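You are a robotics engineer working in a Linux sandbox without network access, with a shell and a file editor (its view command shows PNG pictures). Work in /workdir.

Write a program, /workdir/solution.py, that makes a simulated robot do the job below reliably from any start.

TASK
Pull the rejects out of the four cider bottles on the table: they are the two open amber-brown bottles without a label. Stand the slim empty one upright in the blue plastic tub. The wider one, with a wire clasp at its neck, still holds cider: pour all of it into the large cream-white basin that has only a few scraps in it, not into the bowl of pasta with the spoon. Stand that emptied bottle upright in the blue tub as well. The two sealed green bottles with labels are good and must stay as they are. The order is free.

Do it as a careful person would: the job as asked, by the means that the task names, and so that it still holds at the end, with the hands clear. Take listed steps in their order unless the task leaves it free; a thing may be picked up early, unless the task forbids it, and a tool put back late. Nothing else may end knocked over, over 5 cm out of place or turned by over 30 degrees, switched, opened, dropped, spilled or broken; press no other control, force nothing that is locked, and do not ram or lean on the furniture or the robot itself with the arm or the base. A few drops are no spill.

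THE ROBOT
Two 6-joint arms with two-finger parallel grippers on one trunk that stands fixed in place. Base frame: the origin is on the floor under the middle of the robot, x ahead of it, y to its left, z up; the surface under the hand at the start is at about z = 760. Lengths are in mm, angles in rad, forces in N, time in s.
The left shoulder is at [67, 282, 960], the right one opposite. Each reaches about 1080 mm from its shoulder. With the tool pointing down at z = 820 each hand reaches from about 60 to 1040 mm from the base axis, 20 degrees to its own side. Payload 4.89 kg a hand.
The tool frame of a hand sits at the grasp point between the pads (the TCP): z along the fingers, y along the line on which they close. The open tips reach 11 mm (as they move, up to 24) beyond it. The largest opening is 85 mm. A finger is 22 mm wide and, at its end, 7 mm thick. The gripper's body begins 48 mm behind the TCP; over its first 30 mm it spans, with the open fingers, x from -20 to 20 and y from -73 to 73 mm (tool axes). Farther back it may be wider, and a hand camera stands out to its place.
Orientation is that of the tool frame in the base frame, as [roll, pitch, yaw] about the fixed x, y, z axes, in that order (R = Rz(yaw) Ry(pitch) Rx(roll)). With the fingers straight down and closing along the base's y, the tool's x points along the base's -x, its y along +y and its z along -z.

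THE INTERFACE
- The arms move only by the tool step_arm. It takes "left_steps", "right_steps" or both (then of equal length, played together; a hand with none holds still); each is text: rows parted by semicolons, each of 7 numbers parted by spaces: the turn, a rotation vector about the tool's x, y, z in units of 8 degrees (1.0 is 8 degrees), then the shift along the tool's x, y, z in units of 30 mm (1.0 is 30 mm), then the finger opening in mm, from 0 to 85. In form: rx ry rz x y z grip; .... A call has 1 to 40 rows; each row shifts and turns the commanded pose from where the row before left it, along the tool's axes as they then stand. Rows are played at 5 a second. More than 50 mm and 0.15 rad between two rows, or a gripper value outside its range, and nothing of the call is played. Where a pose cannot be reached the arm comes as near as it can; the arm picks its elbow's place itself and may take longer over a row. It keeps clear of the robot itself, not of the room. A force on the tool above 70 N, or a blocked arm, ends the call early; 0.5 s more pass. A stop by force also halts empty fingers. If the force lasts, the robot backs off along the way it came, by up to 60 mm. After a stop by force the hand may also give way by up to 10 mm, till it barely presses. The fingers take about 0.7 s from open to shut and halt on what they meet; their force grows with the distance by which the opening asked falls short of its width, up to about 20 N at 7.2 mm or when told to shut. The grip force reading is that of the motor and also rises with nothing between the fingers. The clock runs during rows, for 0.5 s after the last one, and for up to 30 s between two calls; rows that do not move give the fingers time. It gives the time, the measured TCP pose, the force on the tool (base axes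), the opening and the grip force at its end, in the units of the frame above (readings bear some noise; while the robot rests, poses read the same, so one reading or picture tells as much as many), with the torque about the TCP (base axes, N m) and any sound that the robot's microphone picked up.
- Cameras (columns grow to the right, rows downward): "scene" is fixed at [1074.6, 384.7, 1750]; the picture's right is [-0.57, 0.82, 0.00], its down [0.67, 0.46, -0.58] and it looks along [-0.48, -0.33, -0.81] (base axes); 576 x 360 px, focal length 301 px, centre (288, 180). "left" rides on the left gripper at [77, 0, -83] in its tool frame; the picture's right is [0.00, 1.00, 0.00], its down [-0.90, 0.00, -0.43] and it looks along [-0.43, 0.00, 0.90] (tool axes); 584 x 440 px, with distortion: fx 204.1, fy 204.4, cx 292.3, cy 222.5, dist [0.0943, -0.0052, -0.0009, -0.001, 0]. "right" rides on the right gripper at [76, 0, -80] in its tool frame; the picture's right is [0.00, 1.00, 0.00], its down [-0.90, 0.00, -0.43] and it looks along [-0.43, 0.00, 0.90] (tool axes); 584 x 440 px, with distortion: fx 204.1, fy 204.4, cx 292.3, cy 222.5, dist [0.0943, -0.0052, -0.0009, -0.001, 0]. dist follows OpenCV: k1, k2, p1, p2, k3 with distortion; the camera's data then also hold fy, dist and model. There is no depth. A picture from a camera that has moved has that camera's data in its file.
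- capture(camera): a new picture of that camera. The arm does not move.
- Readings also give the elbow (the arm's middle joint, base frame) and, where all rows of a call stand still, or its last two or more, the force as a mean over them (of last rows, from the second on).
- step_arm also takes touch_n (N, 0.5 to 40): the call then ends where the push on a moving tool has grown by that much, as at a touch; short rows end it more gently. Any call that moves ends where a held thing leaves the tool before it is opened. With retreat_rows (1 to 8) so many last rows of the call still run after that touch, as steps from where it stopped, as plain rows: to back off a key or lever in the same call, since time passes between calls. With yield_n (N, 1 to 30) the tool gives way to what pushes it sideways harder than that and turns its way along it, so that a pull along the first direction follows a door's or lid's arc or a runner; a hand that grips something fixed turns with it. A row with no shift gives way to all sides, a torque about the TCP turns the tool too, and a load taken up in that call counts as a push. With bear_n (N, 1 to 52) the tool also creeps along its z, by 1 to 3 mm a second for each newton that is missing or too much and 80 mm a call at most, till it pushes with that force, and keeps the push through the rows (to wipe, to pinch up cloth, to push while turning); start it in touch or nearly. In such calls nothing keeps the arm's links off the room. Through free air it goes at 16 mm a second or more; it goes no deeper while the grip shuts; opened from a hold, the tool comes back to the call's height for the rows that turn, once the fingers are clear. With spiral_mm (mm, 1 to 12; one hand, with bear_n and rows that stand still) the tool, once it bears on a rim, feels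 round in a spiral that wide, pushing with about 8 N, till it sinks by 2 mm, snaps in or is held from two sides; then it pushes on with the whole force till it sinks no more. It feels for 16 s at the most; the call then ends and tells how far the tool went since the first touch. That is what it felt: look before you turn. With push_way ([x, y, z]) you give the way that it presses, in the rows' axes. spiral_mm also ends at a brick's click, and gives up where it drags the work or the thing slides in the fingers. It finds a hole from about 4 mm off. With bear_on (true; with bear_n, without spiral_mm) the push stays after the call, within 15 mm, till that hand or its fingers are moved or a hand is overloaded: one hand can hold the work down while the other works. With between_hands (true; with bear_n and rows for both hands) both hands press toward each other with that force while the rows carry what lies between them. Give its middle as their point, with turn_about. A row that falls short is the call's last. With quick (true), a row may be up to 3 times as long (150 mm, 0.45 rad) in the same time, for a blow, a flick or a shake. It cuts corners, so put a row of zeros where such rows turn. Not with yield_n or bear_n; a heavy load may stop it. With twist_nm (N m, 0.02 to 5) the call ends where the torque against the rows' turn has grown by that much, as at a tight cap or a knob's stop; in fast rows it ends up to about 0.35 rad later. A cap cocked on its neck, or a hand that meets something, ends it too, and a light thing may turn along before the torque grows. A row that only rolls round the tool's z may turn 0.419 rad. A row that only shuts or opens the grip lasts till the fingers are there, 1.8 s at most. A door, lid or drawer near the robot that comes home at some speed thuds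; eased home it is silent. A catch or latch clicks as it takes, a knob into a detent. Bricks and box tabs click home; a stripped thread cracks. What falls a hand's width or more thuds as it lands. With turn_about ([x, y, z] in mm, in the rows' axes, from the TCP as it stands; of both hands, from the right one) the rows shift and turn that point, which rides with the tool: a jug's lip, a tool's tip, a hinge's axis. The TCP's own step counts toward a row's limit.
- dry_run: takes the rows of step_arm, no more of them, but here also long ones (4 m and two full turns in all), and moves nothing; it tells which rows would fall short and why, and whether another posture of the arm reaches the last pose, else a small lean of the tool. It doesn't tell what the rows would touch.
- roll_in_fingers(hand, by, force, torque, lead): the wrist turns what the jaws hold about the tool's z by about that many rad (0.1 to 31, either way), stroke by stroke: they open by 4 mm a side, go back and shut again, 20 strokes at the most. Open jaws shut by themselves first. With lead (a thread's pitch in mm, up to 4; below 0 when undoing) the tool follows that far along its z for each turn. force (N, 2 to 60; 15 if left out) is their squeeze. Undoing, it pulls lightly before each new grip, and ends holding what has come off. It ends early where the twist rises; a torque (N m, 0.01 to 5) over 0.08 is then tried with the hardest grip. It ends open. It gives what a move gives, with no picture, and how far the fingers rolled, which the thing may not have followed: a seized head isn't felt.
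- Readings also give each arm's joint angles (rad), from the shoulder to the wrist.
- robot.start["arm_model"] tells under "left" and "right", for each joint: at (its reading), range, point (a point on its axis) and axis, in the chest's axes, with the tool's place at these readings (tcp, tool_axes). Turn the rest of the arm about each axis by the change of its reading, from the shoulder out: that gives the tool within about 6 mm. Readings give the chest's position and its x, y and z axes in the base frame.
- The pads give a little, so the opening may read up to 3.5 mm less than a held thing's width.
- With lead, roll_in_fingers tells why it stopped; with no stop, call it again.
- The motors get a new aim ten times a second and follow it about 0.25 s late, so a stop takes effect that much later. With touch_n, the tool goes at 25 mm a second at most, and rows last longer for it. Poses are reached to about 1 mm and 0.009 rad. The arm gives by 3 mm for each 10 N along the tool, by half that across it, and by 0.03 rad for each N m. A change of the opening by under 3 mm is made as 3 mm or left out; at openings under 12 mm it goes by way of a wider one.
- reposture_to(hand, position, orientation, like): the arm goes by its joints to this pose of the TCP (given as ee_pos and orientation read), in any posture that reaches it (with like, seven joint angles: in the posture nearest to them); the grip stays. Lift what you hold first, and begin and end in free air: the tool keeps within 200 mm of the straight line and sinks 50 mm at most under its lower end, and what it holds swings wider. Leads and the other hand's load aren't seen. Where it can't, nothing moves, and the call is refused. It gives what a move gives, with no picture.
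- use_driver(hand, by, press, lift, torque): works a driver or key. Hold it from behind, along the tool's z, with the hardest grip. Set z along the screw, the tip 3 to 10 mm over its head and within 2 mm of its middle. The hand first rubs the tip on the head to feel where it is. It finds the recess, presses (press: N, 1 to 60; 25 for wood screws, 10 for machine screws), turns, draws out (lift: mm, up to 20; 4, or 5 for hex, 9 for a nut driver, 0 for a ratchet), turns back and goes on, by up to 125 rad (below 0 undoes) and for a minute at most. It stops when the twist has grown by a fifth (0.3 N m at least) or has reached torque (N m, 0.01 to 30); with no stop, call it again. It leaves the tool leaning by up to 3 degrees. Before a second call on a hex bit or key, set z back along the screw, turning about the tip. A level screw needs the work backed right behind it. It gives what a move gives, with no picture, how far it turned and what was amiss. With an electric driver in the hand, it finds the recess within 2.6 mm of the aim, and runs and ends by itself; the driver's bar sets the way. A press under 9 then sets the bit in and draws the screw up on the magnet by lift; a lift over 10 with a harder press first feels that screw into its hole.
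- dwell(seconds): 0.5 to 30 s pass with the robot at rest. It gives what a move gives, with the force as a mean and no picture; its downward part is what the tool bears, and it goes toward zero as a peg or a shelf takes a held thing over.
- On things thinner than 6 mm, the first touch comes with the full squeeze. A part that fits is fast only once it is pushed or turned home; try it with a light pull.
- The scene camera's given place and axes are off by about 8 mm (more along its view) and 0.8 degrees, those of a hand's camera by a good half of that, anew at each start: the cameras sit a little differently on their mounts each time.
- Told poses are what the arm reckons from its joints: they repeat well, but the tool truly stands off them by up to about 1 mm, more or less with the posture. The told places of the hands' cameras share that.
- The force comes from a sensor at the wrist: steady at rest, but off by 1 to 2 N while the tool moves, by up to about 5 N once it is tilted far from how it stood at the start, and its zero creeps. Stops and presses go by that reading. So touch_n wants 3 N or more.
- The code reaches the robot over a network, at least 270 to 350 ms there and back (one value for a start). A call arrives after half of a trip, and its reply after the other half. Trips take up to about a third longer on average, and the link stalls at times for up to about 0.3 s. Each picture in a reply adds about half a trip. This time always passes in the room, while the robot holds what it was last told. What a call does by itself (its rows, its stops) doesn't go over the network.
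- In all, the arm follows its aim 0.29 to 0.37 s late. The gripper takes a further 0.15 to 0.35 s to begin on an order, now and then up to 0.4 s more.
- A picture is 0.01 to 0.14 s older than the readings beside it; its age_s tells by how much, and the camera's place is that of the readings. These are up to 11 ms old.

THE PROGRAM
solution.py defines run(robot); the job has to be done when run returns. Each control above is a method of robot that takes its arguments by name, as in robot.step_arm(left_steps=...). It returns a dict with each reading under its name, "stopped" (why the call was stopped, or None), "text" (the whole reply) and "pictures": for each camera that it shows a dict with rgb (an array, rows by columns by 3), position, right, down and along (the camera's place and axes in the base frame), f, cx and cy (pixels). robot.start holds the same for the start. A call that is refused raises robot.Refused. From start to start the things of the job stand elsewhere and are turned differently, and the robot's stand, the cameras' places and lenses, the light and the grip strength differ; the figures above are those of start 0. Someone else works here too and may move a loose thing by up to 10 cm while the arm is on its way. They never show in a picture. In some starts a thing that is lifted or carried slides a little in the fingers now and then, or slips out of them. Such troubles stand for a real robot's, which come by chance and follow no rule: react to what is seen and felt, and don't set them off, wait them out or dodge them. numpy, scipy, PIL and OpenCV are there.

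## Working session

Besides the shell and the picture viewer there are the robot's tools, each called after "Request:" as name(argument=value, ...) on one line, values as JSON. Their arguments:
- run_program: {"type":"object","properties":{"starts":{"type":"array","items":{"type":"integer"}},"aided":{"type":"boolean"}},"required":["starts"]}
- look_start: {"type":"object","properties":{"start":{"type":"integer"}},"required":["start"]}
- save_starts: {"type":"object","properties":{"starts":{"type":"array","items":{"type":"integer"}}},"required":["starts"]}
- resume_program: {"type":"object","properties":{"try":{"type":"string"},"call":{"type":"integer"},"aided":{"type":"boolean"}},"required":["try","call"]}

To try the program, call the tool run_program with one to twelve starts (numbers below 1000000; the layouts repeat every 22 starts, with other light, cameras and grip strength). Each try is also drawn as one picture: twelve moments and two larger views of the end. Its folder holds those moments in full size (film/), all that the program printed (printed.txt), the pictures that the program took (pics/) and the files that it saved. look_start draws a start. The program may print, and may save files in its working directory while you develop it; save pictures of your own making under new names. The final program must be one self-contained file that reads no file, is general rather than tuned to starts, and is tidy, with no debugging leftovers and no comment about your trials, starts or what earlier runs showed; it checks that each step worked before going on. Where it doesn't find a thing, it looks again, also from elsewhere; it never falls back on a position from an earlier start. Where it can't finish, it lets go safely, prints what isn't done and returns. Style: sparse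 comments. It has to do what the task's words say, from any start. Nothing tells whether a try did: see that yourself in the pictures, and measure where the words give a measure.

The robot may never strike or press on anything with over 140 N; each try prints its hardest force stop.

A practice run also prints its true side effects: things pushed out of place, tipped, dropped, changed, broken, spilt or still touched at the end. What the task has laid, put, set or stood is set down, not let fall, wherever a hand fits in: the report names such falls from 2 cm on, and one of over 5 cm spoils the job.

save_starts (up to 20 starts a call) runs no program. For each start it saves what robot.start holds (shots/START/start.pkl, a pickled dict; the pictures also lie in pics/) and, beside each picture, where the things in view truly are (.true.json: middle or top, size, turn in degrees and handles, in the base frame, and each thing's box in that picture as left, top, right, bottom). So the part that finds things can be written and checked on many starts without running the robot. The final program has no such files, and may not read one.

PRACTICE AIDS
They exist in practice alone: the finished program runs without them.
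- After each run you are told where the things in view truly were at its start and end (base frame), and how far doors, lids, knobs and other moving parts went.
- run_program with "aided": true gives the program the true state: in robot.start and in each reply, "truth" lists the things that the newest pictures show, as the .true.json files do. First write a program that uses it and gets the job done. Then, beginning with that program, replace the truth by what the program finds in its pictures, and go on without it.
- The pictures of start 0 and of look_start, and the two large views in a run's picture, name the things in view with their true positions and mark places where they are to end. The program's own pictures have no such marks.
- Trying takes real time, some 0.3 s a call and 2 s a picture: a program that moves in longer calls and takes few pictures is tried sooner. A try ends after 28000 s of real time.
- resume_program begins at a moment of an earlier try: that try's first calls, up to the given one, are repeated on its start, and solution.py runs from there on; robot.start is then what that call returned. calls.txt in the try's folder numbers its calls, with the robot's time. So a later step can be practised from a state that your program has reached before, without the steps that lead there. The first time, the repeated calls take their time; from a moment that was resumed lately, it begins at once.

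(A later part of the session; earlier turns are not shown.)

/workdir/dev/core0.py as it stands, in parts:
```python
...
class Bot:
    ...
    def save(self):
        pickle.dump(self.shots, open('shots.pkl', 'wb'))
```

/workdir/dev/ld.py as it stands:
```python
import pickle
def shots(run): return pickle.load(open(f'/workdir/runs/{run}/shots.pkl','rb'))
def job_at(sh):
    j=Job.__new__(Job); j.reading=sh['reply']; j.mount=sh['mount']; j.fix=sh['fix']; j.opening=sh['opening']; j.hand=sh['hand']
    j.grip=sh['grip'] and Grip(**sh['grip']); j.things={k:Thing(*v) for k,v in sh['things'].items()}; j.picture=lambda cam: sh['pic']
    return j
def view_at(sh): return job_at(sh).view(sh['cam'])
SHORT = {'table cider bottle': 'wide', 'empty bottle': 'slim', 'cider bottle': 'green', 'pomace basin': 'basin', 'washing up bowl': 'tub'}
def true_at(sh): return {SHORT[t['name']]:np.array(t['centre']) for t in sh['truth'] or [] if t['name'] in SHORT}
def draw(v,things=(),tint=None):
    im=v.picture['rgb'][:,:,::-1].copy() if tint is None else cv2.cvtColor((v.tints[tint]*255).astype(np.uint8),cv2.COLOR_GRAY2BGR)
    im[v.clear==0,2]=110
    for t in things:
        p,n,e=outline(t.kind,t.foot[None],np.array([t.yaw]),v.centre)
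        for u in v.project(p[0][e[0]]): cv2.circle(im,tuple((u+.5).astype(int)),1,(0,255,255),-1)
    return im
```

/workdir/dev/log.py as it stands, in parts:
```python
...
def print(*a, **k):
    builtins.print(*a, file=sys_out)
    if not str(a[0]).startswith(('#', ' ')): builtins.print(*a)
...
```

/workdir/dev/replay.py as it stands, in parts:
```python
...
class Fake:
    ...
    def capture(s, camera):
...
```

```bash
cd /workdir; ls runs | tail -14; ls runs/041_start121 runs/041_start121/pics | head -80; cat runs/041_start121/calls.txt | cut -c1-200 | sed -n 1,140p; cat dev/replay.py
```

```text
039_start99
040_start98
041_start103
041_start105
041_start106
041_start107
041_start108
041_start109
041_start110
041_start111
041_start112
041_start113
041_start115
041_start121
runs/041_start121:
calls.txt
film
film.png
pics
printed.txt
solution.py

runs/041_start121/pics:
000_left.json
000_left.png
000_right.json
000_right.png
000_scene.json
000_scene.png
002_right.json
002_right.png
005_right.json
005_right.png
008_left.json
008_left.png
010_left.json
010_left.png
011_scene.json
011_scene.png
014_scene.json
014_scene.png
015_right.json
015_right.png
016_left.json
016_left.png
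018_scene.json
018_scene.png
019_right.json
019_right.png
020_left.json
020_left.png
022_scene.json
022_scene.png
023_right.json
023_right.png
024_left.json
024_left.png
031_left.json
031_left.png
035_scene.json
035_scene.png
036_right.json
036_right.png
040_scene.json
040_scene.png
041_right.json
041_right.png
055_scene.json
055_scene.png
056_right.json
056_right.png
070_scene.json
070_scene.png
071_left.json
071_left.png
072_right.json
072_right.png
074_scene.json
074_scene.png
075_left.json
075_left.png
076_right.json
076_right.png
078_scene.json
078_scene.png
079_left.json
079_left.png
080_right.json
080_right.png
086_right.json
086_right.png
088_scene.json
088_scene.png
089_left.json
1 2.2 s step_arm
2 2.6 s capture
3 6.9 s step_arm
4 7.3 s capture
5 12.1 s reposture_to
6 12.5 s capture
7 15.7 s step_arm
8 16.0 s capture
9 35.6 s capture
10 45.2 s step_arm
11 45.5 s capture
12 46.1 s capture
13 46.7 s capture
14 49.0 s step_arm
15 49.4 s capture
16 49.9 s capture
17 50.5 s capture
18 52.7 s step_arm
19 53.2 s capture
20 53.8 s capture
21 54.3 s capture
22 55.8 s step_arm
23 60.9 s step_arm
24 63.3 s step_arm
25 66.4 s step_arm
26 66.8 s capture
27 79.5 s step_arm
28 81.7 s step_arm
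29 82.0 s capture
30 82.6 s capture
31 84.3 s dwell
32 88.2 s step_arm
33 88.6 s capture
34 89.1 s capture
35 98.3 s step_arm
36 107.2 s step_arm
37 110.0 s dwell
38 112.4 s dwell
39 114.7 s dwell
40 122.7 s step_arm
41 124.2 s dwell
42 141.0 s step_arm
43 141.4 s capture
44 141.9 s capture
45 151.3 s step_arm
46 153.6 s step_arm
47 155.3 s step_arm
48 157.7 s step_arm
49 159.9 s step_arm
50 165.8 s step_arm
51 170.0 s reposture_to
52 174.2 s reposture_to
53 179.7 s step_arm
54 180.0 s capture
55 180.6 s capture
56 181.1 s capture
57 183.5 s step_arm
58 183.8 s capture
59 184.4 s capture
60 185.0 s capture
61 187.2 s step_arm
62 187.5 s capture
63 188.1 s capture
64 188.6 s capture
65 190.1 s step_arm
66 195.2 s step_arm
67 197.1 s step_arm
68 200.2 s step_arm
69 200.6 s capture
70 208.6 s step_arm
71 209.1 s capture
72 209.7 s capture
73 219.8 s step_arm
74 221.5 s step_arm
75 223.9 s step_arm
76 226.0 s step_arm
77 231.1 s step_arm
78 231.5 s capture
79 232.0 s capture
80 232.5 s capture
81 236.1 s step_arm
82 236.5 s capture
"""Feed a try's recorded pictures to the program, with an ideal arm."""
import sys, glob, json, pickle
from PIL import Image
src = open(sys.argv[3]).read() if len(sys.argv) > 3 else open('p1.py').read()+open('p2.py').read()+open('p3.py').read()
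exec(src + open('ld.py').read())
RUN = sys.argv[1]; LAST = int(sys.argv[2])
def load(f):
    d = json.load(open(f[:-4] + '.json')); d['rgb'] = np.array(Image.open(f).convert('RGB')); return d
class Stop(BaseException): pass
class Fake:
    class Refused(Exception): pass
    def __init__(s):
        s.start = pickle.load(open(f'../shots/{RUN.split("start")[1]}/start.pkl', 'rb'))
        fs = sorted(glob.glob(f'../runs/{RUN}/pics/*.png'))
        s.start['pictures'] = {f.split('_')[-1][:-4]: load(f) for f in fs[:3]}
        s.queue = fs[3:]; s.r = dict(s.start, stopped=None); s.n = 0; s.w = 7.
    def capture(s, camera):
        f = s.queue.pop(0)
        if int(f.split('/')[-1][:3]) > LAST: raise Stop
        if not f.endswith(camera + '.png'): print('OUT OF STEP', f, camera); raise Stop
        p = load(f); s.now = f[-14:]
        if camera in SIDE:
            m = job.mount[camera]; P, R = tool_pose(s.r, camera); e = np.linalg.norm(P + R @ m[0] - p['position'])
            if e > 5: print('   (pose off by %.0f at %s)' % (e, s.now))
        return dict(s.r, pictures={camera: p})
    def put(s, h, p, R):
        s.r = dict(s.r); s.r[h + '_ee_pos'] = p; s.r[h + '_orientation'] = Rotation.from_matrix(R).as_euler('xyz'); s.r['stopped'] = None
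    def step_arm(s, touch_n=None, retreat_rows=None, **kw):
        (k, rows), = kw.items(); h = k.split('_')[0]; p, R = tool_pose(s.r, h)
        for row in rows.split(';'):
            v = np.array(row.split(), float); p = p + R @ v[3:6] * 30; s.w = 5. if job.grip and h == job.hand and R[2, 0] < 0 else s.w; R = R @ Rotation.from_rotvec(v[:3] * 8, degrees=True).as_matrix()
        if retreat_rows: p = p + 27 * UP
        s.put(h, p, R)
        s.r[h + '_grip_width'] = v[6] if v[6] > 0 else (79. if p[2] < 940 else 26.) if s.r[h + '_grip_width'] in (85., 56.) or not job.grip else s.r[h + '_grip_width']
        return s.r
    def reposture_to(s, hand, position, orientation, like):
        s.put(hand, np.array(position), Rotation.from_euler('xyz', orientation).as_matrix()); return s.r
    def dwell(s, seconds):
        s.r = dict(s.r); s.r[job.hand + '_ft_force'] = [0, 0, -s.w]; return s.r
def show(T): print('   things', ' '.join(f'{k}({t.foot[0]:.0f},{t.foot[1]:.0f} {t.score:.2f})' for k, t in T.items()))
_sm = sameness; _same = []
def sameness(thing, pairs):
    v = _sm(thing, pairs); _same.append(f'{thing.kind[:2]} {v:.2f}'); return v
_lr = Job.look_round; KEEP = []
def look_round(self):
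    _same.clear(); before = {k: copy(t) for k, t in self.things.items()}; earlier = list(self.earlier); views, m = _lr(self)
    print(fake.now, 'fits', ' '.join(f'{k[:2]} {fit(t, views):.2f}' for k, t in self.things.items()), '| same', *_same, m)
    KEEP.append((before, earlier, views, {k: copy(t) for k, t in self.things.items()}))
    if m: show(self.things)
    return views, m
Job.look_round = look_round
for name in ('first_look', 'look_for'):
    def wrap(f):
        def g(self, *a):
            try: return f(self, *a)
            finally: show(self.things)
        return g
    setattr(Job, name, wrap(getattr(Job, name)))
fake = Fake(); job = Job(fake)
try: job.work()
except Stop: pass
```

```bash
cd /workdir/dev; time python replay.py 041_start121 200 final_041.py 2>&1 | cut -c1-260; ls ../runs/041_start121/pics | tail -30; ls ../runs/041_start121/film
```

```text
   things basin(681,-287 0.59) pasta(921,453 0.59) tub(645,158 0.86) spoon(898,448 0.50) green 1(947,142 0.57) green 2(979,-107 0.51) slim(968,32 0.78) wide(996,287 0.55)
s/016_left.png fits ba 0.64 pa 0.34 tu 0.66 sp 0.36 gr 0.41 gr 0.43 sl 0.67 wi 0.45 | same ba 0.91 pa 1.00 tu 0.97 gr 0.99 gr 1.00 sl 1.00 wi 1.00 []
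s/020_left.png fits ba 0.70 pa 0.26 tu 0.65 sp 0.35 gr 0.51 gr 0.38 sl 0.63 wi 0.48 | same ba 1.00 pa 1.00 tu 1.00 gr 1.00 gr 1.00 sl 1.00 wi 1.00 []
s/024_left.png fits ba 0.72 pa 0.24 tu 0.65 sp 0.32 gr 0.46 gr 0.39 sl 0.64 wi 0.40 | same ba 1.00 pa 1.00 tu 0.99 gr 0.99 gr 1.00 sl 1.00 wi 1.00 []
/036_right.png fits ba 0.66 pa 0.43 tu 0.63 sp 0.26 gr 0.43 gr 0.39 sl 0.63 wi 0.02 | same ba 0.98 pa 0.99 tu 0.98 gr 0.98 gr 1.00 sl 1.00 []
/041_right.png fits ba 0.66 pa 0.42 tu 0.64 sp 0.30 gr 0.44 gr 0.39 sl 0.61 wi 0.02 | same ba 0.99 pa 1.00 tu 1.00 gr 1.00 gr 1.00 sl 1.00 []
/056_right.png fits ba 0.75 pa 0.43 tu 0.68 sp 0.30 gr 0.44 gr 0.41 sl 0.66 wi 0.02 | same ba 0.84 pa 1.00 tu 0.97 gr 1.00 gr 1.00 sl 1.00 []
/072_right.png fits ba 0.59 pa 0.64 tu 0.63 sp 0.29 gr 0.43 gr 0.36 sl 0.53 wi -0.04 | same ba 1.00 pa 1.00 tu 0.99 gr 1.00 gr 1.00 sl 1.00 wi 1.00 []
/076_right.png fits ba 0.58 pa 0.65 tu 0.54 sp 0.43 gr 0.49 gr 0.43 sl 0.52 wi -0.04 | same ba 0.96 pa 1.00 tu 0.98 gr 1.00 gr 1.00 sl 1.00 wi 1.00 []
/080_right.png fits ba 0.55 pa 0.64 tu 0.45 sp 0.33 gr 0.44 gr 0.33 sl 0.44 wi -0.01 | same ba 0.96 pa 1.00 tu 0.99 gr 1.00 gr 0.98 sl 1.00 wi 0.95 []
s/089_left.png fits ba 0.58 pa 0.58 tu 0.59 sp 0.30 gr 0.44 gr 0.38 sl -0.01 wi 0.04 | same ba 0.94 pa 1.00 tu 0.98 gr 1.00 gr 0.97 wi 0.96 []
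/098_right.png fits ba 0.60 pa 0.57 tu 0.63 sp 0.24 gr 0.45 gr 0.38 sl 0.68 wi 0.03 | same ba 0.93 pa 1.00 tu 0.98 gr 1.00 gr 1.00 sl 1.00 wi 0.92 []
   things basin(681,-287 0.59) pasta(921,453 0.59) tub(645,158 0.86) spoon(898,448 0.50) green 1(947,142 0.57) green 2(979,-107 0.51) slim(592,167 0.78) wide(667,163 0.78)
071_left.json
071_left.png
072_right.json
072_right.png
074_scene.json
074_scene.png
075_left.json
075_left.png
076_right.json
076_right.png
078_scene.json
078_scene.png
079_left.json
079_left.png
080_right.json
080_right.png
086_right.json
086_right.png
088_scene.json
088_scene.png
089_left.json
089_left.png
096_scene.json
096_scene.png
097_left.json
097_left.png
098_right.json
098_right.png
100_right.json
100_right.png
00_0s.png
01_36s.png
02_49s.png
03_61s.png
04_82s.png
05_98s.png
06_123s.png
07_151s.png
08_180s.png
09_184s.png
10_209s.png
11_237s.png
real	0m39.050s
user	0m39.401s
sys	0m1.409s
```

```bash
cd /workdir; cat dev/log.py; cat dev/build.sh; cat runs/041_start121/printed.txt; python - <<'E'
from PIL import Image
fs=['pics/056_right.png','film/07_151s.png','pics/071_left.png','pics/070_scene.png']
ims=[Image.open('runs/041_start121/'+f).convert('RGB') for f in fs]
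print([i.size for i in ims])
W=Image.new('RGB',(1600,1200))
for k,i in enumerate(ims):
    W.paste(i.resize((800,int(800*i.height/i.width))),((k%2)*800,(k//2)*600))
W.save('pics/s121.png')
E
```

```text
# ---- dev logging
import pickle, time, traceback, inspect
_run = run
import builtins
sys_out = open('log.txt', 'w')
def print(*a, **k):
    builtins.print(*a, file=sys_out)
    if not str(a[0]).startswith(('#', ' ')): builtins.print(*a)
SHORT = {'table cider bottle': 'wide', 'empty bottle': 'slim', 'cider bottle': 'green', 'pomace basin': 'basin', 'washing up bowl': 'tub'}
class Spy:
    def __init__(self, robot):
        self.r = robot; self.start = robot.start; self.Refused = robot.Refused; self.shots = []; self.last = robot.start; self.job = None; self.n = 0; self.seen = {}
    def __getattr__(self, name):
        def call(**kw):
            r = getattr(self.r, name)(**kw); self.n += 1
            who = '<'.join([f.function for f in inspect.stack()[1:6] if f.function not in ('play', 'go', 'picture', 'view', 'work', 'run', 'look_round', '<listcomp>')][:2])
            j = self.job; h = j.hand or 'right'
            if name == 'capture':
                cam = kw['camera']
                self.shots.append(dict(tag=f'{self.n} {who}', cam=cam, pic=r['pictures'][cam], reply={k: v for k, v in self.last.items() if k != 'pictures'}, truth=r.get('truth'),
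                    things={k: (t.kind, t.foot, t.yaw, t.score) for k, t in j.things.items()}, fix=dict(j.fix), mount=j.mount, opening=dict(j.opening), hand=j.hand, grip=j.grip and dict(j.grip.__dict__)))
                print(f'#{self.n} shot {len(self.shots) - 1} {cam} {who}')
            else:
                self.last = r
                print(f"#{self.n} t={r['time']:.1f} {name[:5]} {who} {h[0]} p={r[h + '_ee_pos']} F={r[h + '_ft_force']} T={r[h + '_ft_torque']} w={r[h + '_grip_width']} {r[h + '_finger_force']}", (r['stopped'] or '')[:75], [l for l in r['text'].splitlines() if 'sound' in l or 'heard' in l] or '')
            for t in r.get('truth') or []:
                k = SHORT.get(t['name'])
                if k and k != 'green':
                    c = np.array(t['centre'])
                    if j.grip and j.grip.kind == k:
                        p, R = tool_pose(self.last, h); ax = aim(0., j.grip.pitch).T @ UP
                        d = R.T @ (c - p) - (SHAPES[k][-1, 0] / 2 - j.grip.height) * ax
                        s = f"held off {(d / 3).round() * 3 + 0} tilt off {round((t['tilt'] - np.degrees(np.arccos((R @ ax)[2].clip(-1,1)))) / 2) * 2}"
                    else: s = f"{t['centre']} yaw {t['yaw']} tilt {t['tilt']}"
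                    if self.seen.get(k) != s: print('      TRUE', k, s)
                    self.seen[k] = s
            return r
        return call
def _wrap(name, show):
    f = getattr(Job, name)
    def g(self, *a, **k):
        try: return f(self, *a, **k)
        finally: show(self, *a)
    g.__name__ = name
    setattr(Job, name, g)
def _things(self, *a): print('   things', ' '.join(f'{k}({t.foot[0]:.0f},{t.foot[1]:.0f}' + (f',{t.yaw:.0f}d' if t.yaw else '') + f' {t.score:.2f})' for k, t in self.things.items()))
_wrap('first_look', _things); _wrap('look_for', _things)
_f = Job.look_round
_sm = sameness
_same = []
def sameness(thing, pairs):
    v = _sm(thing, pairs); _same.append(f'{thing.kind[:2]} {v:.2f}'); return v
def look_round(self):
    _same.clear(); views, m = _f(self); print('   fits', ' '.join(f'{k[:2]} {fit(t, views):.2f}' for k, t in self.things.items()), '| same', *_same)
    if m: _things(self)
    return views, m
Job.look_round = look_round
_sl = slide
def slide(*a):
    v = _sl(*a); print('   slide', a[0].kind, v); return v
_it = is_there
def is_there(b, v):
    uv = v.project(b.foot + np.outer(np.linspace(110, 225, 24), UP)); seen = sample(v.clear, uv)
    print('   there', b.foot.round(1), 'core %.2f edges %.2f' % ((seen * sample(v.tints['amber'], uv)).sum() / (seen.sum() + 1e-6), fit(b, [v], True))); return _it(b, v)
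_wrap('close_in', lambda self, g: print('   grip', g, self.things[g.kind].foot.round(1)))
_wrap('pour', lambda self, w: print('   poured', round(self.poured, 2), w[1:]))
_init = Job.__init__
def _init2(self, robot): _init(self, robot); robot.job = self
Job.__init__ = _init2
def run(robot):
    spy = Spy(robot); t = time.time()
    try: _run(spy)
    except Exception: traceback.print_exc(file=__import__('sys').stdout)
    finally: pickle.dump(spy.shots, open('shots.pkl', 'wb'))
    print('real %.0f' % (time.time() - t))
    sys_out.flush()
#!/bin/sh
cd /workdir/dev
if [ "$1" = final ]; then cat p1.py p2.py p3.py > ../solution.py; else cat p1.py p2.py p3.py log.py > ../solution.py; fi
python3 -m py_compile ../solution.py && wc -l ../solution.py
Done.
[(584, 440), (640, 400), (584, 440), (576, 360)]
```

View /workdir/pics/s121.png

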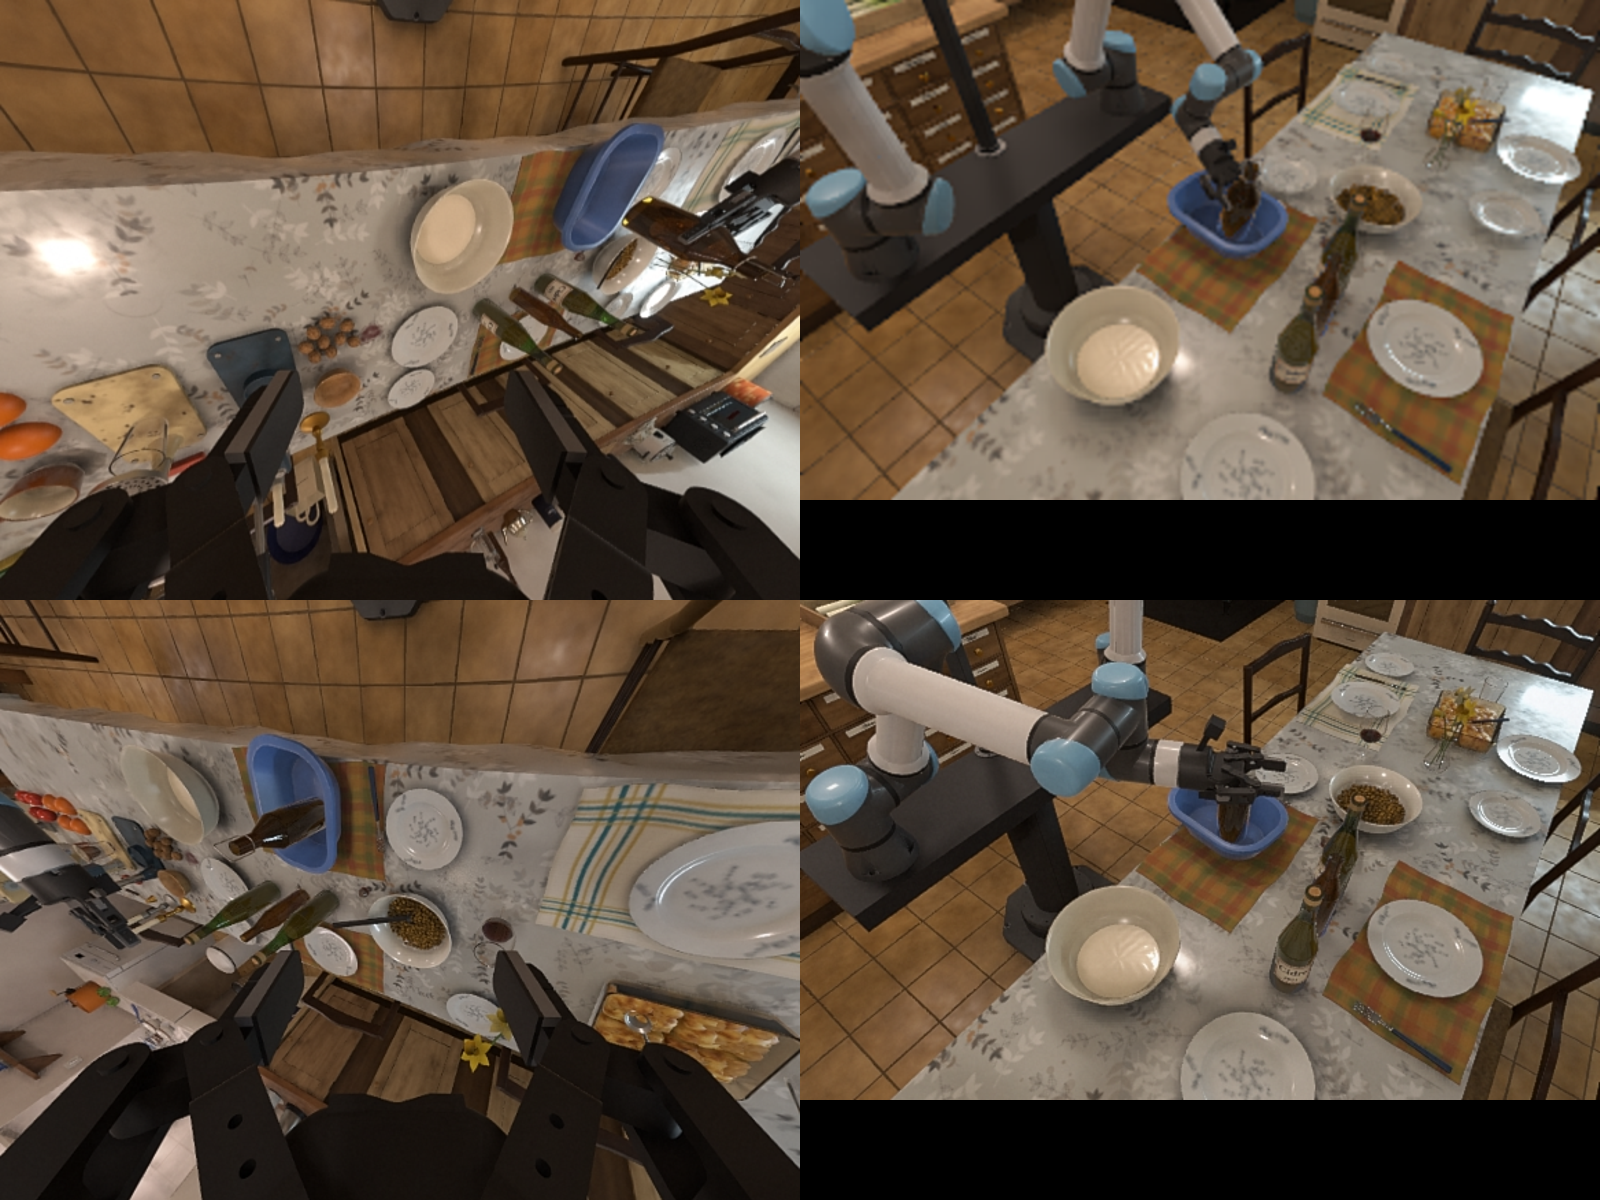

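```bash
cd /workdir; sh dev/build.sh
```

```text
1206 ../solution.py
```

Request:
run_program(starts=[121], aided=true)

```text
start 121: the program ran to its end; ended at 308 s after 116 calls; force stops 0; side effects: none; picture: runs/043_start121/film.png
truly, at the start (base frame, mm): empty bottle middle [966.0, 32.0, 879.0], turned -174.0 degrees; washing up bowl middle [645.0, 161.0, 808.0], turned -8.0 degrees; table cider bottle middle [994.0, 288.0, 885.0], turned -90.0 degrees; pomace basin middle [679.0, -288.0, 811.0], turned 99.0 degrees; cider bottle middle [948.0, 144.0, 908.0], turned -23.0 degrees; cider bottle middle [979.0, -108.0, 908.0], turned 25.0 degrees; table fork middle [641.0, 338.0, 768.0], turned -85.0 degrees
truly, at the end (base frame, mm): empty bottle middle [596.0, 165.0, 886.0], turned -154.0 degrees; washing up bowl middle [650.0, 161.0, 807.0], turned -7.0 degrees; table cider bottle middle [697.0, 154.0, 891.0], turned -94.0 degrees; pomace basin middle [679.0, -288.0, 811.0], turned 99.0 degrees; cider bottle middle [948.0, 144.0, 908.0], turned -23.0 degrees; cider bottle middle [979.0, -108.0, 908.0], turned 25.0 degrees; table cider bottle wire bail middle [698.0, 154.0, 1019.0], turned to 0.0 degrees (shut 0.0, open 105.0)
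truly, parts that move: table cider bottle wire bail turns from 0 (shut) to 105 (open) degrees: 0 at the start, 0 to 0 on the way, 0 at the end
Trying again: the wide bottle slid in the fingers
Done.
real 798
```

```bash
cd /workdir; grep -v "shot" runs/043_start121/log.txt | cut -c1-220 | sed -n 1,140p
```

```text
#1 t=2.2 step_ first_look<g r p=[680.4, -220.0, 1260.4] F=[-0.4, 0.1, 0.7] T=[0.02, 0.0, 0.0] w=85.1 0.0  
      TRUE slim [966.0, 32.0, 879.0] yaw -174.0 tilt 0
      TRUE tub [645.0, 161.0, 808.0] yaw -8.0 tilt 0
      TRUE wide [994.0, 288.0, 885.0] yaw -90.0 tilt 0
      TRUE basin [679.0, -288.0, 811.0] yaw 99.0 tilt 0
#3 t=7.0 step_ first_look<g r p=[517.4, -639.5, 1281.0] F=[0.5, 0.7, 0.3] T=[-0.09, 0.09, 0.03] w=85.1 0.0  
#5 t=12.3 repos reposture<work_with r p=[517.8, -639.3, 1280.8] F=[0.6, 0.8, 0.2] T=[-0.11, 0.08, 0.05] w=85.1 0.1  
#7 t=15.8 step_ first_look<g l p=[609.6, -0.4, 1198.5] F=[0.5, -1.4, -1.4] T=[0.03, -0.14, 0.13] w=85.1 0.1  
   things basin(681,-287 0.59) pasta(922,453 0.60) tub(645,158,-8d 0.86) spoon(901,450,280d 0.48) green 1(947,142 0.56) green 2(979,-106 0.50) slim(969,33 0.78) wide(996,287 0.54)
#10 t=49.3 step_ travel<pick l p=[852.3, 292.3, 1098.1] F=[0.3, -2.5, -1.4] T=[0.02, -0.21, 0.32] w=85.1 0.0  
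   fits ba 0.66 pa 0.37 tu 0.65 sp 0.35 gr 0.42 gr 0.40 sl 0.70 wi 0.46 | same ba 0.90 pa 1.00 tu 0.97 gr 0.97 gr 1.00 sl 1.00 wi 1.00
#14 t=53.2 step_ close_in<g l p=[906.7, 291.0, 988.0] F=[0.4, -2.1, -1.2] T=[0.01, -0.18, 0.26] w=85.1 0.1  
   fits ba 0.73 pa 0.30 tu 0.64 sp 0.33 gr 0.47 gr 0.36 sl 0.63 wi 0.47 | same ba 1.00 pa 1.00 tu 1.00 gr 1.00 gr 1.00 sl 1.00 wi 1.00
   there [995.5 286.5 760. ] core 0.96 edges 0.54
#18 t=57.2 step_ close_in<g l p=[990.5, 286.9, 968.5] F=[0.0, -2.2, -1.4] T=[0.01, -0.22, 0.28] w=85.1 0.2  
   fits ba 0.73 pa 0.26 tu 0.64 sp 0.29 gr 0.44 gr 0.37 sl 0.65 wi 0.42 | same ba 1.00 pa 1.00 tu 0.99 gr 0.99 gr 1.00 sl 1.00 wi 0.99
   there [995.  286.5 760. ] core 0.97 edges 0.54
#22 t=60.2 step_ close_in<g l p=[989.6, 286.4, 973.6] F=[0.6, -2.1, -1.7] T=[-0.01, -0.23, 0.25] w=85.1 0.1  
#23 t=65.3 step_ close_in<g l p=[990.1, 286.9, 888.8] F=[0.7, -2.6, -0.9] T=[0.04, -0.12, 0.32] w=85.1 0.0  
   grip Grip(hand='left', kind='wide', yaw=np.float64(-2.063948449715202), pitch=20.0, height=128.0) [995.  286.5 760. ]
#24 t=67.7 step_ set_fingers<pick l p=[990.1, 287.3, 889.0] F=[2.5, -0.3, 1.0] T=[0.03, -0.15, 0.29] w=80.0 22.9  
      TRUE wide [994.0, 287.0, 885.0] yaw -91.0 tilt 0
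#25 t=70.9 step_ pick<handle l p=[990.5, 286.6, 988.5] F=[0.4, -2.3, -8.5] T=[0.02, -0.18, 0.28] w=79.5 23.3  
      TRUE wide held off [-24.   0.  12.] tilt off 0
   slide wide 30.0
#27 t=76.8 step_ set_down<pick l p=[990.3, 286.8, 918.9] F=[0.8, -2.4, -8.1] T=[0.03, -0.11, 0.31] w=79.5 22.9  
      TRUE wide held off [-27.   0.  12.] tilt off 0
#28 t=79.0 step_ set_down<pick l p=[989.6, 287.3, 919.5] F=[0.6, -2.2, -8.5] T=[0.01, -0.17, 0.28] w=79.5 23.1  
#29 t=80.8 step_ set_fingers<set_down l p=[989.7, 286.6, 920.3] F=[0.6, -2.4, -1.1] T=[0.04, -0.16, 0.3] w=85.1 0.1  
      TRUE wide [992.0, 286.0, 885.0] yaw -90.0 tilt 0
#30 t=83.1 step_ set_down<pick l p=[989.6, 286.4, 955.3] F=[0.4, -2.3, -1.7] T=[0.02, -0.25, 0.27] w=85.1 0.1  
#31 t=84.5 step_ set_down<pick l p=[989.9, 287.0, 988.1] F=[0.6, -2.2, -1.6] T=[0.01, -0.2, 0.28] w=85.1 0.1  
Trying again: the wide bottle slid in the fingers
#32 t=85.8 step_ set_fingers<recover l p=[989.9, 286.9, 988.3] F=[0.4, -2.1, -1.5] T=[0.01, -0.22, 0.27] w=85.1 0.2  
#33 t=89.4 step_ recover l p=[990.1, 287.3, 1108.9] F=[0.7, -2.5, -1.9] T=[0.03, -0.24, 0.31] w=85.1 0.0  
   fits ba 0.66 pa 0.30 tu 0.64 sp 0.26 gr 0.41 gr 0.37 sl 0.68 wi 0.41 | same ba 1.00 pa 1.00 tu 1.00 gr 0.98 gr 1.00 sl 1.00 wi 1.00
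#37 t=96.0 step_ travel<look_for l p=[559.7, 280.5, 1249.3] F=[0.7, -1.4, -0.8] T=[0.09, -0.01, 0.14] w=85.1 0.1  
   fits ba 0.66 pa 0.49 tu 0.74 sp 0.44 gr 0.43 gr 0.46 sl 0.71 wi 0.49 | same ba 1.00 pa 1.00 tu 0.99 gr 0.99 gr 1.00 sl 1.00 wi 1.00
#41 t=101.3 step_ travel<look_for l p=[609.8, -1.3, 1201.0] F=[0.4, -1.9, -1.2] T=[0.08, -0.12, 0.2] w=85.1 0.1  
   things basin(681,-287 0.59) pasta(922,453 0.60) tub(645,158,-8d 0.86) spoon(901,450,280d 0.48) green 1(947,142 0.56) green 2(979,-106 0.50) slim(969,33 0.78) wide(994,285 0.59)
#43 t=110.8 step_ travel<pick l p=[848.8, 292.3, 1099.9] F=[0.9, -2.9, -1.4] T=[0.06, -0.18, 0.35] w=85.1 0.1  
   fits ba 0.66 pa 0.36 tu 0.65 sp 0.35 gr 0.42 gr 0.40 sl 0.70 wi 0.48 | same ba 1.00 pa 1.00 tu 0.98 gr 0.98 gr 1.00 sl 1.00 wi 1.00
#47 t=114.7 step_ close_in<g l p=[904.4, 287.5, 988.5] F=[0.3, -2.6, -1.0] T=[0.04, -0.17, 0.32] w=85.1 0.1  
   fits ba 0.73 pa 0.29 tu 0.64 sp 0.32 gr 0.46 gr 0.35 sl 0.65 wi 0.48 | same ba 1.00 pa 1.00 tu 1.00 gr 1.00 gr 1.00 sl 1.00 wi 1.00
   there [993.9 284.9 760. ] core 0.97 edges 0.54
#51 t=118.4 step_ close_in<g l p=[988.7, 285.0, 967.4] F=[0.4, -2.6, -1.2] T=[0.04, -0.18, 0.3] w=85.1 0.1  
   fits ba 0.74 pa 0.23 tu 0.64 sp 0.27 gr 0.43 gr 0.36 sl 0.65 wi 0.42 | same ba 1.00 pa 1.00 tu 0.99 gr 0.99 gr 1.00 sl 1.00 wi 1.00
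   there [993.3 285.2 760. ] core 0.98 edges 0.54
#55 t=121.5 step_ close_in<g l p=[989.2, 285.7, 973.1] F=[0.5, -2.3, -1.1] T=[0.02, -0.18, 0.28] w=85.1 0.0  
#56 t=126.7 step_ close_in<g l p=[987.4, 286.0, 887.8] F=[0.6, -2.6, -1.0] T=[0.04, -0.14, 0.33] w=85.1 0.0  
   grip Grip(hand='left', kind='wide', yaw=np.float64(-2.236015742174061), pitch=20.0, height=128.0) [993.3 285.2 760. ]
#57 t=129.4 step_ set_fingers<pick l p=[987.3, 286.5, 887.7] F=[0.8, -2.4, -0.8] T=[0.0, -0.09, 0.34] w=79.5 22.8  
#58 t=132.6 step_ pick<handle l p=[987.7, 286.0, 987.1] F=[0.9, -2.6, -9.3] T=[0.04, -0.25, 0.3] w=79.5 23.1  
      TRUE wide held off [0. 0. 3.] tilt off 0
   slide wide -0.0
#60 t=145.7 step_ travel<pour l p=[572.8, -204.1, 1150.3] F=[0.9, -3.5, -9.9] T=[-0.16, -0.27, 0.25] w=79.5 23.1  
#61 t=148.3 step_ travel<pour l p=[567.2, -293.6, 1063.4] F=[0.8, -4.1, -9.8] T=[-0.16, -0.25, 0.28] w=79.2 21.1  
      TRUE wide held off [-6.  0.  3.] tilt off 0
      TRUE wide held off [-9.  0.  3.] tilt off 0
   fits ba 0.67 pa 0.43 tu 0.64 sp 0.23 gr 0.41 gr 0.37 sl 0.66 wi 0.02 | same ba 0.97 pa 0.99 tu 0.98 gr 0.97 gr 1.00 sl 1.00
#64 t=150.9 dwell weigh<pour l p=[566.2, -293.7, 1063.1] F=[0.9, -4.0, -10.0] T=[-0.17, -0.29, 0.28] w=79.2 22.0  
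      TRUE wide held off [-6.  0.  3.] tilt off 0
#65 t=154.8 step_ tilt<pour l p=[575.2, -380.0, 1022.2] F=[0.6, -4.1, -10.7] T=[-0.18, -0.48, 0.18] w=79.2 21.4  
      TRUE wide held off [-9.  0.  6.] tilt off 0
   fits ba 0.66 pa 0.43 tu 0.63 sp 0.26 gr 0.42 gr 0.36 sl 0.65 wi 0.02 | same ba 0.99 pa 1.00 tu 1.00 gr 1.00 gr 1.00 sl 1.00
#68 t=165.0 step_ tilt<pour l p=[547.7, -403.4, 960.0] F=[0.6, -4.9, -11.2] T=[-0.43, -0.51, 0.19] w=79.2 21.1  
#69 t=173.9 step_ tilt<pour l p=[580.8, -374.1, 1011.7] F=[0.1, -5.1, -9.1] T=[-0.72, -0.44, 0.33] w=79.2 21.4  
#70 t=176.8 dwell weigh<pour l p=[580.7, -374.1, 1011.7] F=[0.1, -5.1, -9.1] T=[-0.73, -0.43, 0.33] w=79.2 21.2  
#71 t=179.2 dwell weigh<pour l p=[580.7, -374.1, 1011.7] F=[0.1, -5.0, -9.1] T=[-0.72, -0.44, 0.31] w=79.2 21.1  
#72 t=181.5 dwell weigh<pour l p=[580.7, -374.1, 1011.7] F=[0.1, -5.0, -8.9] T=[-0.7, -0.42, 0.31] w=79.2 21.4  
#73 t=183.9 dwell weigh<pour l p=[580.7, -374.1, 1011.7] F=[0.0, -5.0, -9.2] T=[-0.73, -0.44, 0.33] w=79.2 21.7  
#74 t=192.1 step_ tilt<pour l p=[566.9, -292.3, 1062.9] F=[1.0, -4.2, -8.2] T=[-0.19, -0.29, 0.28] w=79.2 20.9  
#75 t=193.5 dwell weigh<pour l p=[567.0, -292.6, 1063.0] F=[0.9, -4.2, -8.0] T=[-0.19, -0.27, 0.28] w=79.2 21.2  
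   poured 2.0 (np.float64(-48.69421042475784), 1, 0)
#76 t=211.3 step_ travel<stand l p=[688.1, 153.3, 1052.7] F=[0.6, -3.4, -7.1] T=[-0.04, -0.28, 0.36] w=76.5 19.7  
      TRUE wide held off [-12.   0.   6.] tilt off 0
   fits ba 0.66 pa 0.44 tu 0.66 sp 0.26 gr 0.41 gr 0.37 sl 0.67 wi 0.02 | same ba 0.94 pa 1.00 tu 0.97 gr 1.00 gr 1.00 sl 1.00
#79 t=221.1 step_ set_down<stand l p=[689.3, 153.6, 914.4] F=[0.9, -3.2, -6.7] T=[-0.04, -0.23, 0.34] w=76.0 18.8  
      TRUE wide held off [-15.   0.   6.] tilt off 0
#80 t=223.4 step_ set_down<stand l p=[688.6, 153.3, 914.2] F=[0.9, -3.5, -7.4] T=[-0.04, -0.3, 0.37] w=76.0 18.8  
#81 t=225.0 step_ set_fingers<set_down l p=[687.6, 152.9, 915.1] F=[0.9, -3.0, -2.1] T=[-0.04, -0.28, 0.31] w=85.1 0.1  
      TRUE wide [691.0, 153.0, 891.0] yaw -95.0 tilt 0
#82 t=227.3 step_ set_down<stand l p=[687.1, 153.1, 949.6] F=[0.5, -3.4, -2.2] T=[-0.04, -0.31, 0.37] w=85.1 0.1  
#83 t=229.4 step_ set_down<stand l p=[688.6, 153.4, 1053.1] F=[0.5, -3.4, -2.2] T=[-0.03, -0.3, 0.38] w=85.1 0.1  
#84 t=235.3 step_ travel<work_with l p=[559.6, 279.9, 1249.6] F=[0.7, -1.9, -0.4] T=[0.12, -0.02, 0.17] w=85.1 0.1  
#85 t=239.6 repos reposture<work_with l p=[519.6, 640.2, 1279.8] F=[0.3, -2.6, -1.1] T=[0.24, -0.01, 0.06] w=85.1 0.1  
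#86 t=243.8 repos reposture<work_with r p=[559.9, -280.1, 1250.1] F=[0.0, 0.4, 1.7] T=[-0.02, 0.13, 0.03] w=85.1 0.1  
#87 t=249.1 step_ travel<pick r p=[840.3, -31.2, 1175.2] F=[-0.4, 1.8, 3.8] T=[-0.21, 0.41, -0.22] w=56.0 0.1  
   fits ba 0.55 pa 0.66 tu 0.62 sp 0.29 gr 0.42 gr 0.34 sl 0.54 wi 0.78 | same ba 0.99 pa 1.00 tu 0.98 gr 1.00 gr 1.00 sl 1.00 wi 1.00
#91 t=253.0 step_ close_in<g r p=[889.0, -7.7, 1067.1] F=[-0.2, 2.1, 3.7] T=[-0.2, 0.4, -0.25] w=56.3 0.1  
   fits ba 0.54 pa 0.67 tu 0.54 sp 0.42 gr 0.48 gr 0.41 sl 0.55 wi 0.78 | same ba 0.94 pa 1.00 tu 0.98 gr 1.00 gr 1.00 sl 1.00 wi 1.00
   there [969.4  34.3 760. ] core 1.00 edges 0.70
#95 t=256.9 step_ close_in<g r p=[965.4, 32.9, 1045.2] F=[-0.9, 2.3, 3.3] T=[-0.17, 0.33, -0.29] w=56.3 0.0  
   fits ba 0.52 pa 0.66 tu 0.45 sp 0.35 gr 0.44 gr 0.31 sl 0.40 wi 0.79 | same ba 0.95 pa 1.00 tu 0.99 gr 1.00 gr 0.98 sl 1.00 wi 0.99
   there [968.3  33.1 760. ] core 1.00 edges 0.69
#99 t=259.9 step_ close_in<g r p=[965.3, 31.5, 1051.1] F=[-0.2, 2.5, 2.8] T=[-0.16, 0.28, -0.28] w=56.3 0.1  
#100 t=265.1 step_ close_in<g r p=[965.0, 31.5, 965.0] F=[-0.1, 2.4, 3.2] T=[-0.18, 0.34, -0.26] w=56.3 0.0  
   grip Grip(hand='right', kind='slim', yaw=np.float64(26.48216511654006), pitch=0.0, height=206.0) [968.3  33.1 760. ]
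#101 t=267.0 step_ set_fingers<pick r p=[964.7, 31.4, 966.3] F=[-0.5, 2.7, 3.5] T=[-0.18, 0.35, -0.29] w=25.3 22.5  
#102 t=270.2 step_ pick<handle r p=[965.1, 31.4, 1065.9] F=[0.0, 2.4, 0.6] T=[-0.17, 0.34, -0.28] w=25.3 23.3  
      TRUE slim held off [0. 0. 3.] tilt off 0
      TRUE slim held off [0. 0. 0.] tilt off 0
   slide slim -3.0
#104 t=278.7 step_ travel<stand r p=[593.8, 162.3, 1131.8] F=[-0.2, 2.7, 0.8] T=[-0.32, 0.27, -0.22] w=25.3 23.0  
      TRUE slim held off [0. 0. 3.] tilt off 0
   fits ba 0.55 pa 0.59 tu 0.59 sp 0.28 gr 0.44 gr 0.36 sl -0.00 wi 0.82 | same ba 0.93 pa 1.00 tu 0.98 gr 1.00 gr 0.98 wi 1.00
#107 t=290.0 step_ set_down<stand r p=[593.4, 162.6, 974.7] F=[0.1, 2.8, 0.2] T=[-0.28, 0.22, -0.24] w=25.3 22.9  
      TRUE tub [650.0, 161.0, 808.0] yaw -7.0 tilt 0
      TRUE wide [697.0, 154.0, 891.0] yaw -94.0 tilt 0
#108 t=292.0 step_ set_fingers<set_down r p=[593.4, 162.6, 975.2] F=[-0.1, 2.8, 2.6] T=[-0.22, 0.19, -0.25] w=55.7 0.0  
      TRUE slim [596.0, 165.0, 886.0] yaw -154.0 tilt 0
      TRUE tub [650.0, 161.0, 807.0] yaw -7.0 tilt 0
#109 t=294.3 step_ set_down<stand r p=[593.2, 162.3, 1010.1] F=[0.2, 3.1, 2.3] T=[-0.22, 0.17, -0.25] w=55.7 0.1  
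#110 t=296.5 step_ set_down<stand r p=[593.5, 162.3, 1132.0] F=[0.1, 2.6, 2.4] T=[-0.22, 0.18, -0.21] w=55.7 0.0  
#111 t=302.0 step_ travel<look_for r p=[559.1, -279.8, 1249.9] F=[-0.4, 0.7, 1.6] T=[-0.06, 0.08, -0.02] w=55.7 0.0  
   fits ba 0.59 pa 0.58 tu 0.62 sp 0.25 gr 0.44 gr 0.36 sl 0.89 wi 0.79 | same ba 0.86 pa 1.00 tu 0.95 gr 1.00 gr 1.00 sl 1.00 wi 0.96
#115 t=307.2 step_ travel<look_for r p=[610.7, -0.4, 1199.7] F=[-0.2, 0.5, 2.1] T=[-0.04, 0.14, -0.01] w=55.7 0.0  
   things basin(681,-287 0.59) pasta(922,453 0.60) tub(645,158,-8d 0.86) spoon(901,450,280d 0.48) green 1(947,142 0.56) green 2(979,-106 0.50) slim(595,168 0.89) wide(697,152 0.85)
Done.
real 798
```

```bash
cd /workdir; cat > solution.py <<'E'
import numpy as np
def run(robot):
    r = robot.start
    print({k: r[k] for k in ('left_ee_pos', 'left_orientation', 'left_grip_width', 'left_finger_force', 'left_ft_force', 'left_ft_torque', 'stopped')})
    for cam in ('left', 'right', 'scene'):
        r = robot.capture(camera=cam)
        for t in r.get('truth') or []:
            if 'table cider' in t['name'] or 'washing' in t['name']:
                print(cam, t['name'], t['centre'], t.get('yaw'), t.get('tilt'))
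E
```

```text
(no output)
```

Request:
resume_program(try="041_start121", call=44, aided=true)

```text
start 121: the program ran to its end; ended at 144 s after 3 calls; force stops 0; side effects: cider bottle is still touched; picture: runs/044_start121/film.png
truly, at the start (base frame, mm): empty bottle middle [966.0, 32.0, 879.0], turned -174.0 degrees; washing up bowl middle [645.0, 161.0, 808.0], turned -8.0 degrees; table cider bottle middle [994.0, 288.0, 885.0], turned -90.0 degrees; pomace basin middle [679.0, -288.0, 811.0], turned 99.0 degrees; cider bottle middle [948.0, 144.0, 908.0], turned -23.0 degrees; cider bottle middle [979.0, -108.0, 908.0], turned 25.0 degrees; table fork middle [641.0, 338.0, 768.0], turned -85.0 degrees
truly, at the end (base frame, mm): empty bottle middle [966.0, 32.0, 879.0], turned -174.0 degrees; washing up bowl middle [645.0, 161.0, 808.0], turned -8.0 degrees; table cider bottle middle [691.0, 152.0, 1046.0], turned -131.0 degrees; pomace basin middle [679.0, -288.0, 811.0], turned 99.0 degrees; cider bottle middle [948.0, 144.0, 908.0], turned -23.0 degrees; cider bottle middle [979.0, -108.0, 908.0], turned 25.0 degrees; table cider bottle wire bail middle [715.0, 140.0, 1171.0], turned to -0.0 degrees (shut 0.0, open 105.0); check place mat middle [686.0, 134.0, 762.0], its own corners [[539.0, 363.0, 762.0], [541.0, -79.0, 762.0], [827.0, -89.0, 763.0], [825.0, 353.0, 762.0]], 100% lying open; table fork middle [641.0, 338.0, 768.0], turned -85.0 degrees; table cider bottle stopper middle [880.0, 280.0, 771.0], turned -90.0 degrees; serving spoon middle [910.0, 376.0, 825.0], turned 6.0 degrees; side plate middle [664.0, 458.0, 770.0], turned 123.0 degrees
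truly, parts that move: table cider bottle wire bail turns from 0 (shut) to 105 (open) degrees: 0 at the start, 0 to 0 on the way, -0 at the end
{'left_ee_pos': [691.3, 152.3, 1055.8], 'left_orientation': [-3.126, -1.226, -0.423], 'left_grip_width': 76.0, 'left_finger_force': 19.7, 'left_ft_force': [1.0, -3.1, -7.3], 'left_ft_torque': [-0.09, -0.33, 0.32], 'stopped': None}
left washing up bowl [645.0, 161.0, 808.0] -8.0 0
left table cider bottle [691.0, 152.0, 1046.0] -131.0 12
left table cider bottle wire bail [715.0, 140.0, 1171.0] None None
left table cider bottle stopper [880.0, 280.0, 771.0] -90.0 0
right washing up bowl [645.0, 161.0, 808.0] -8.0 0
right table cider bottle [691.0, 152.0, 1046.0] -131.0 12
right table cider bottle wire bail [715.0, 140.0, 1171.0] None None
right table cider bottle stopper [880.0, 280.0, 771.0] -90.0 0
scene washing up bowl [645.0, 161.0, 808.0] -8.0 0
scene table cider bottle [691.0, 152.0, 1046.0] -131.0 12
scene table cider bottle wire bail [715.0, 140.0, 1171.0] None None
scene table cider bottle stopper [880.0, 280.0, 771.0] -90.0 0
```

```bash
cd /workdir; cp dev/final_041.py solution.py; ls runs | tail -3
```

```text
041_start121
043_start121
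044_start121
```

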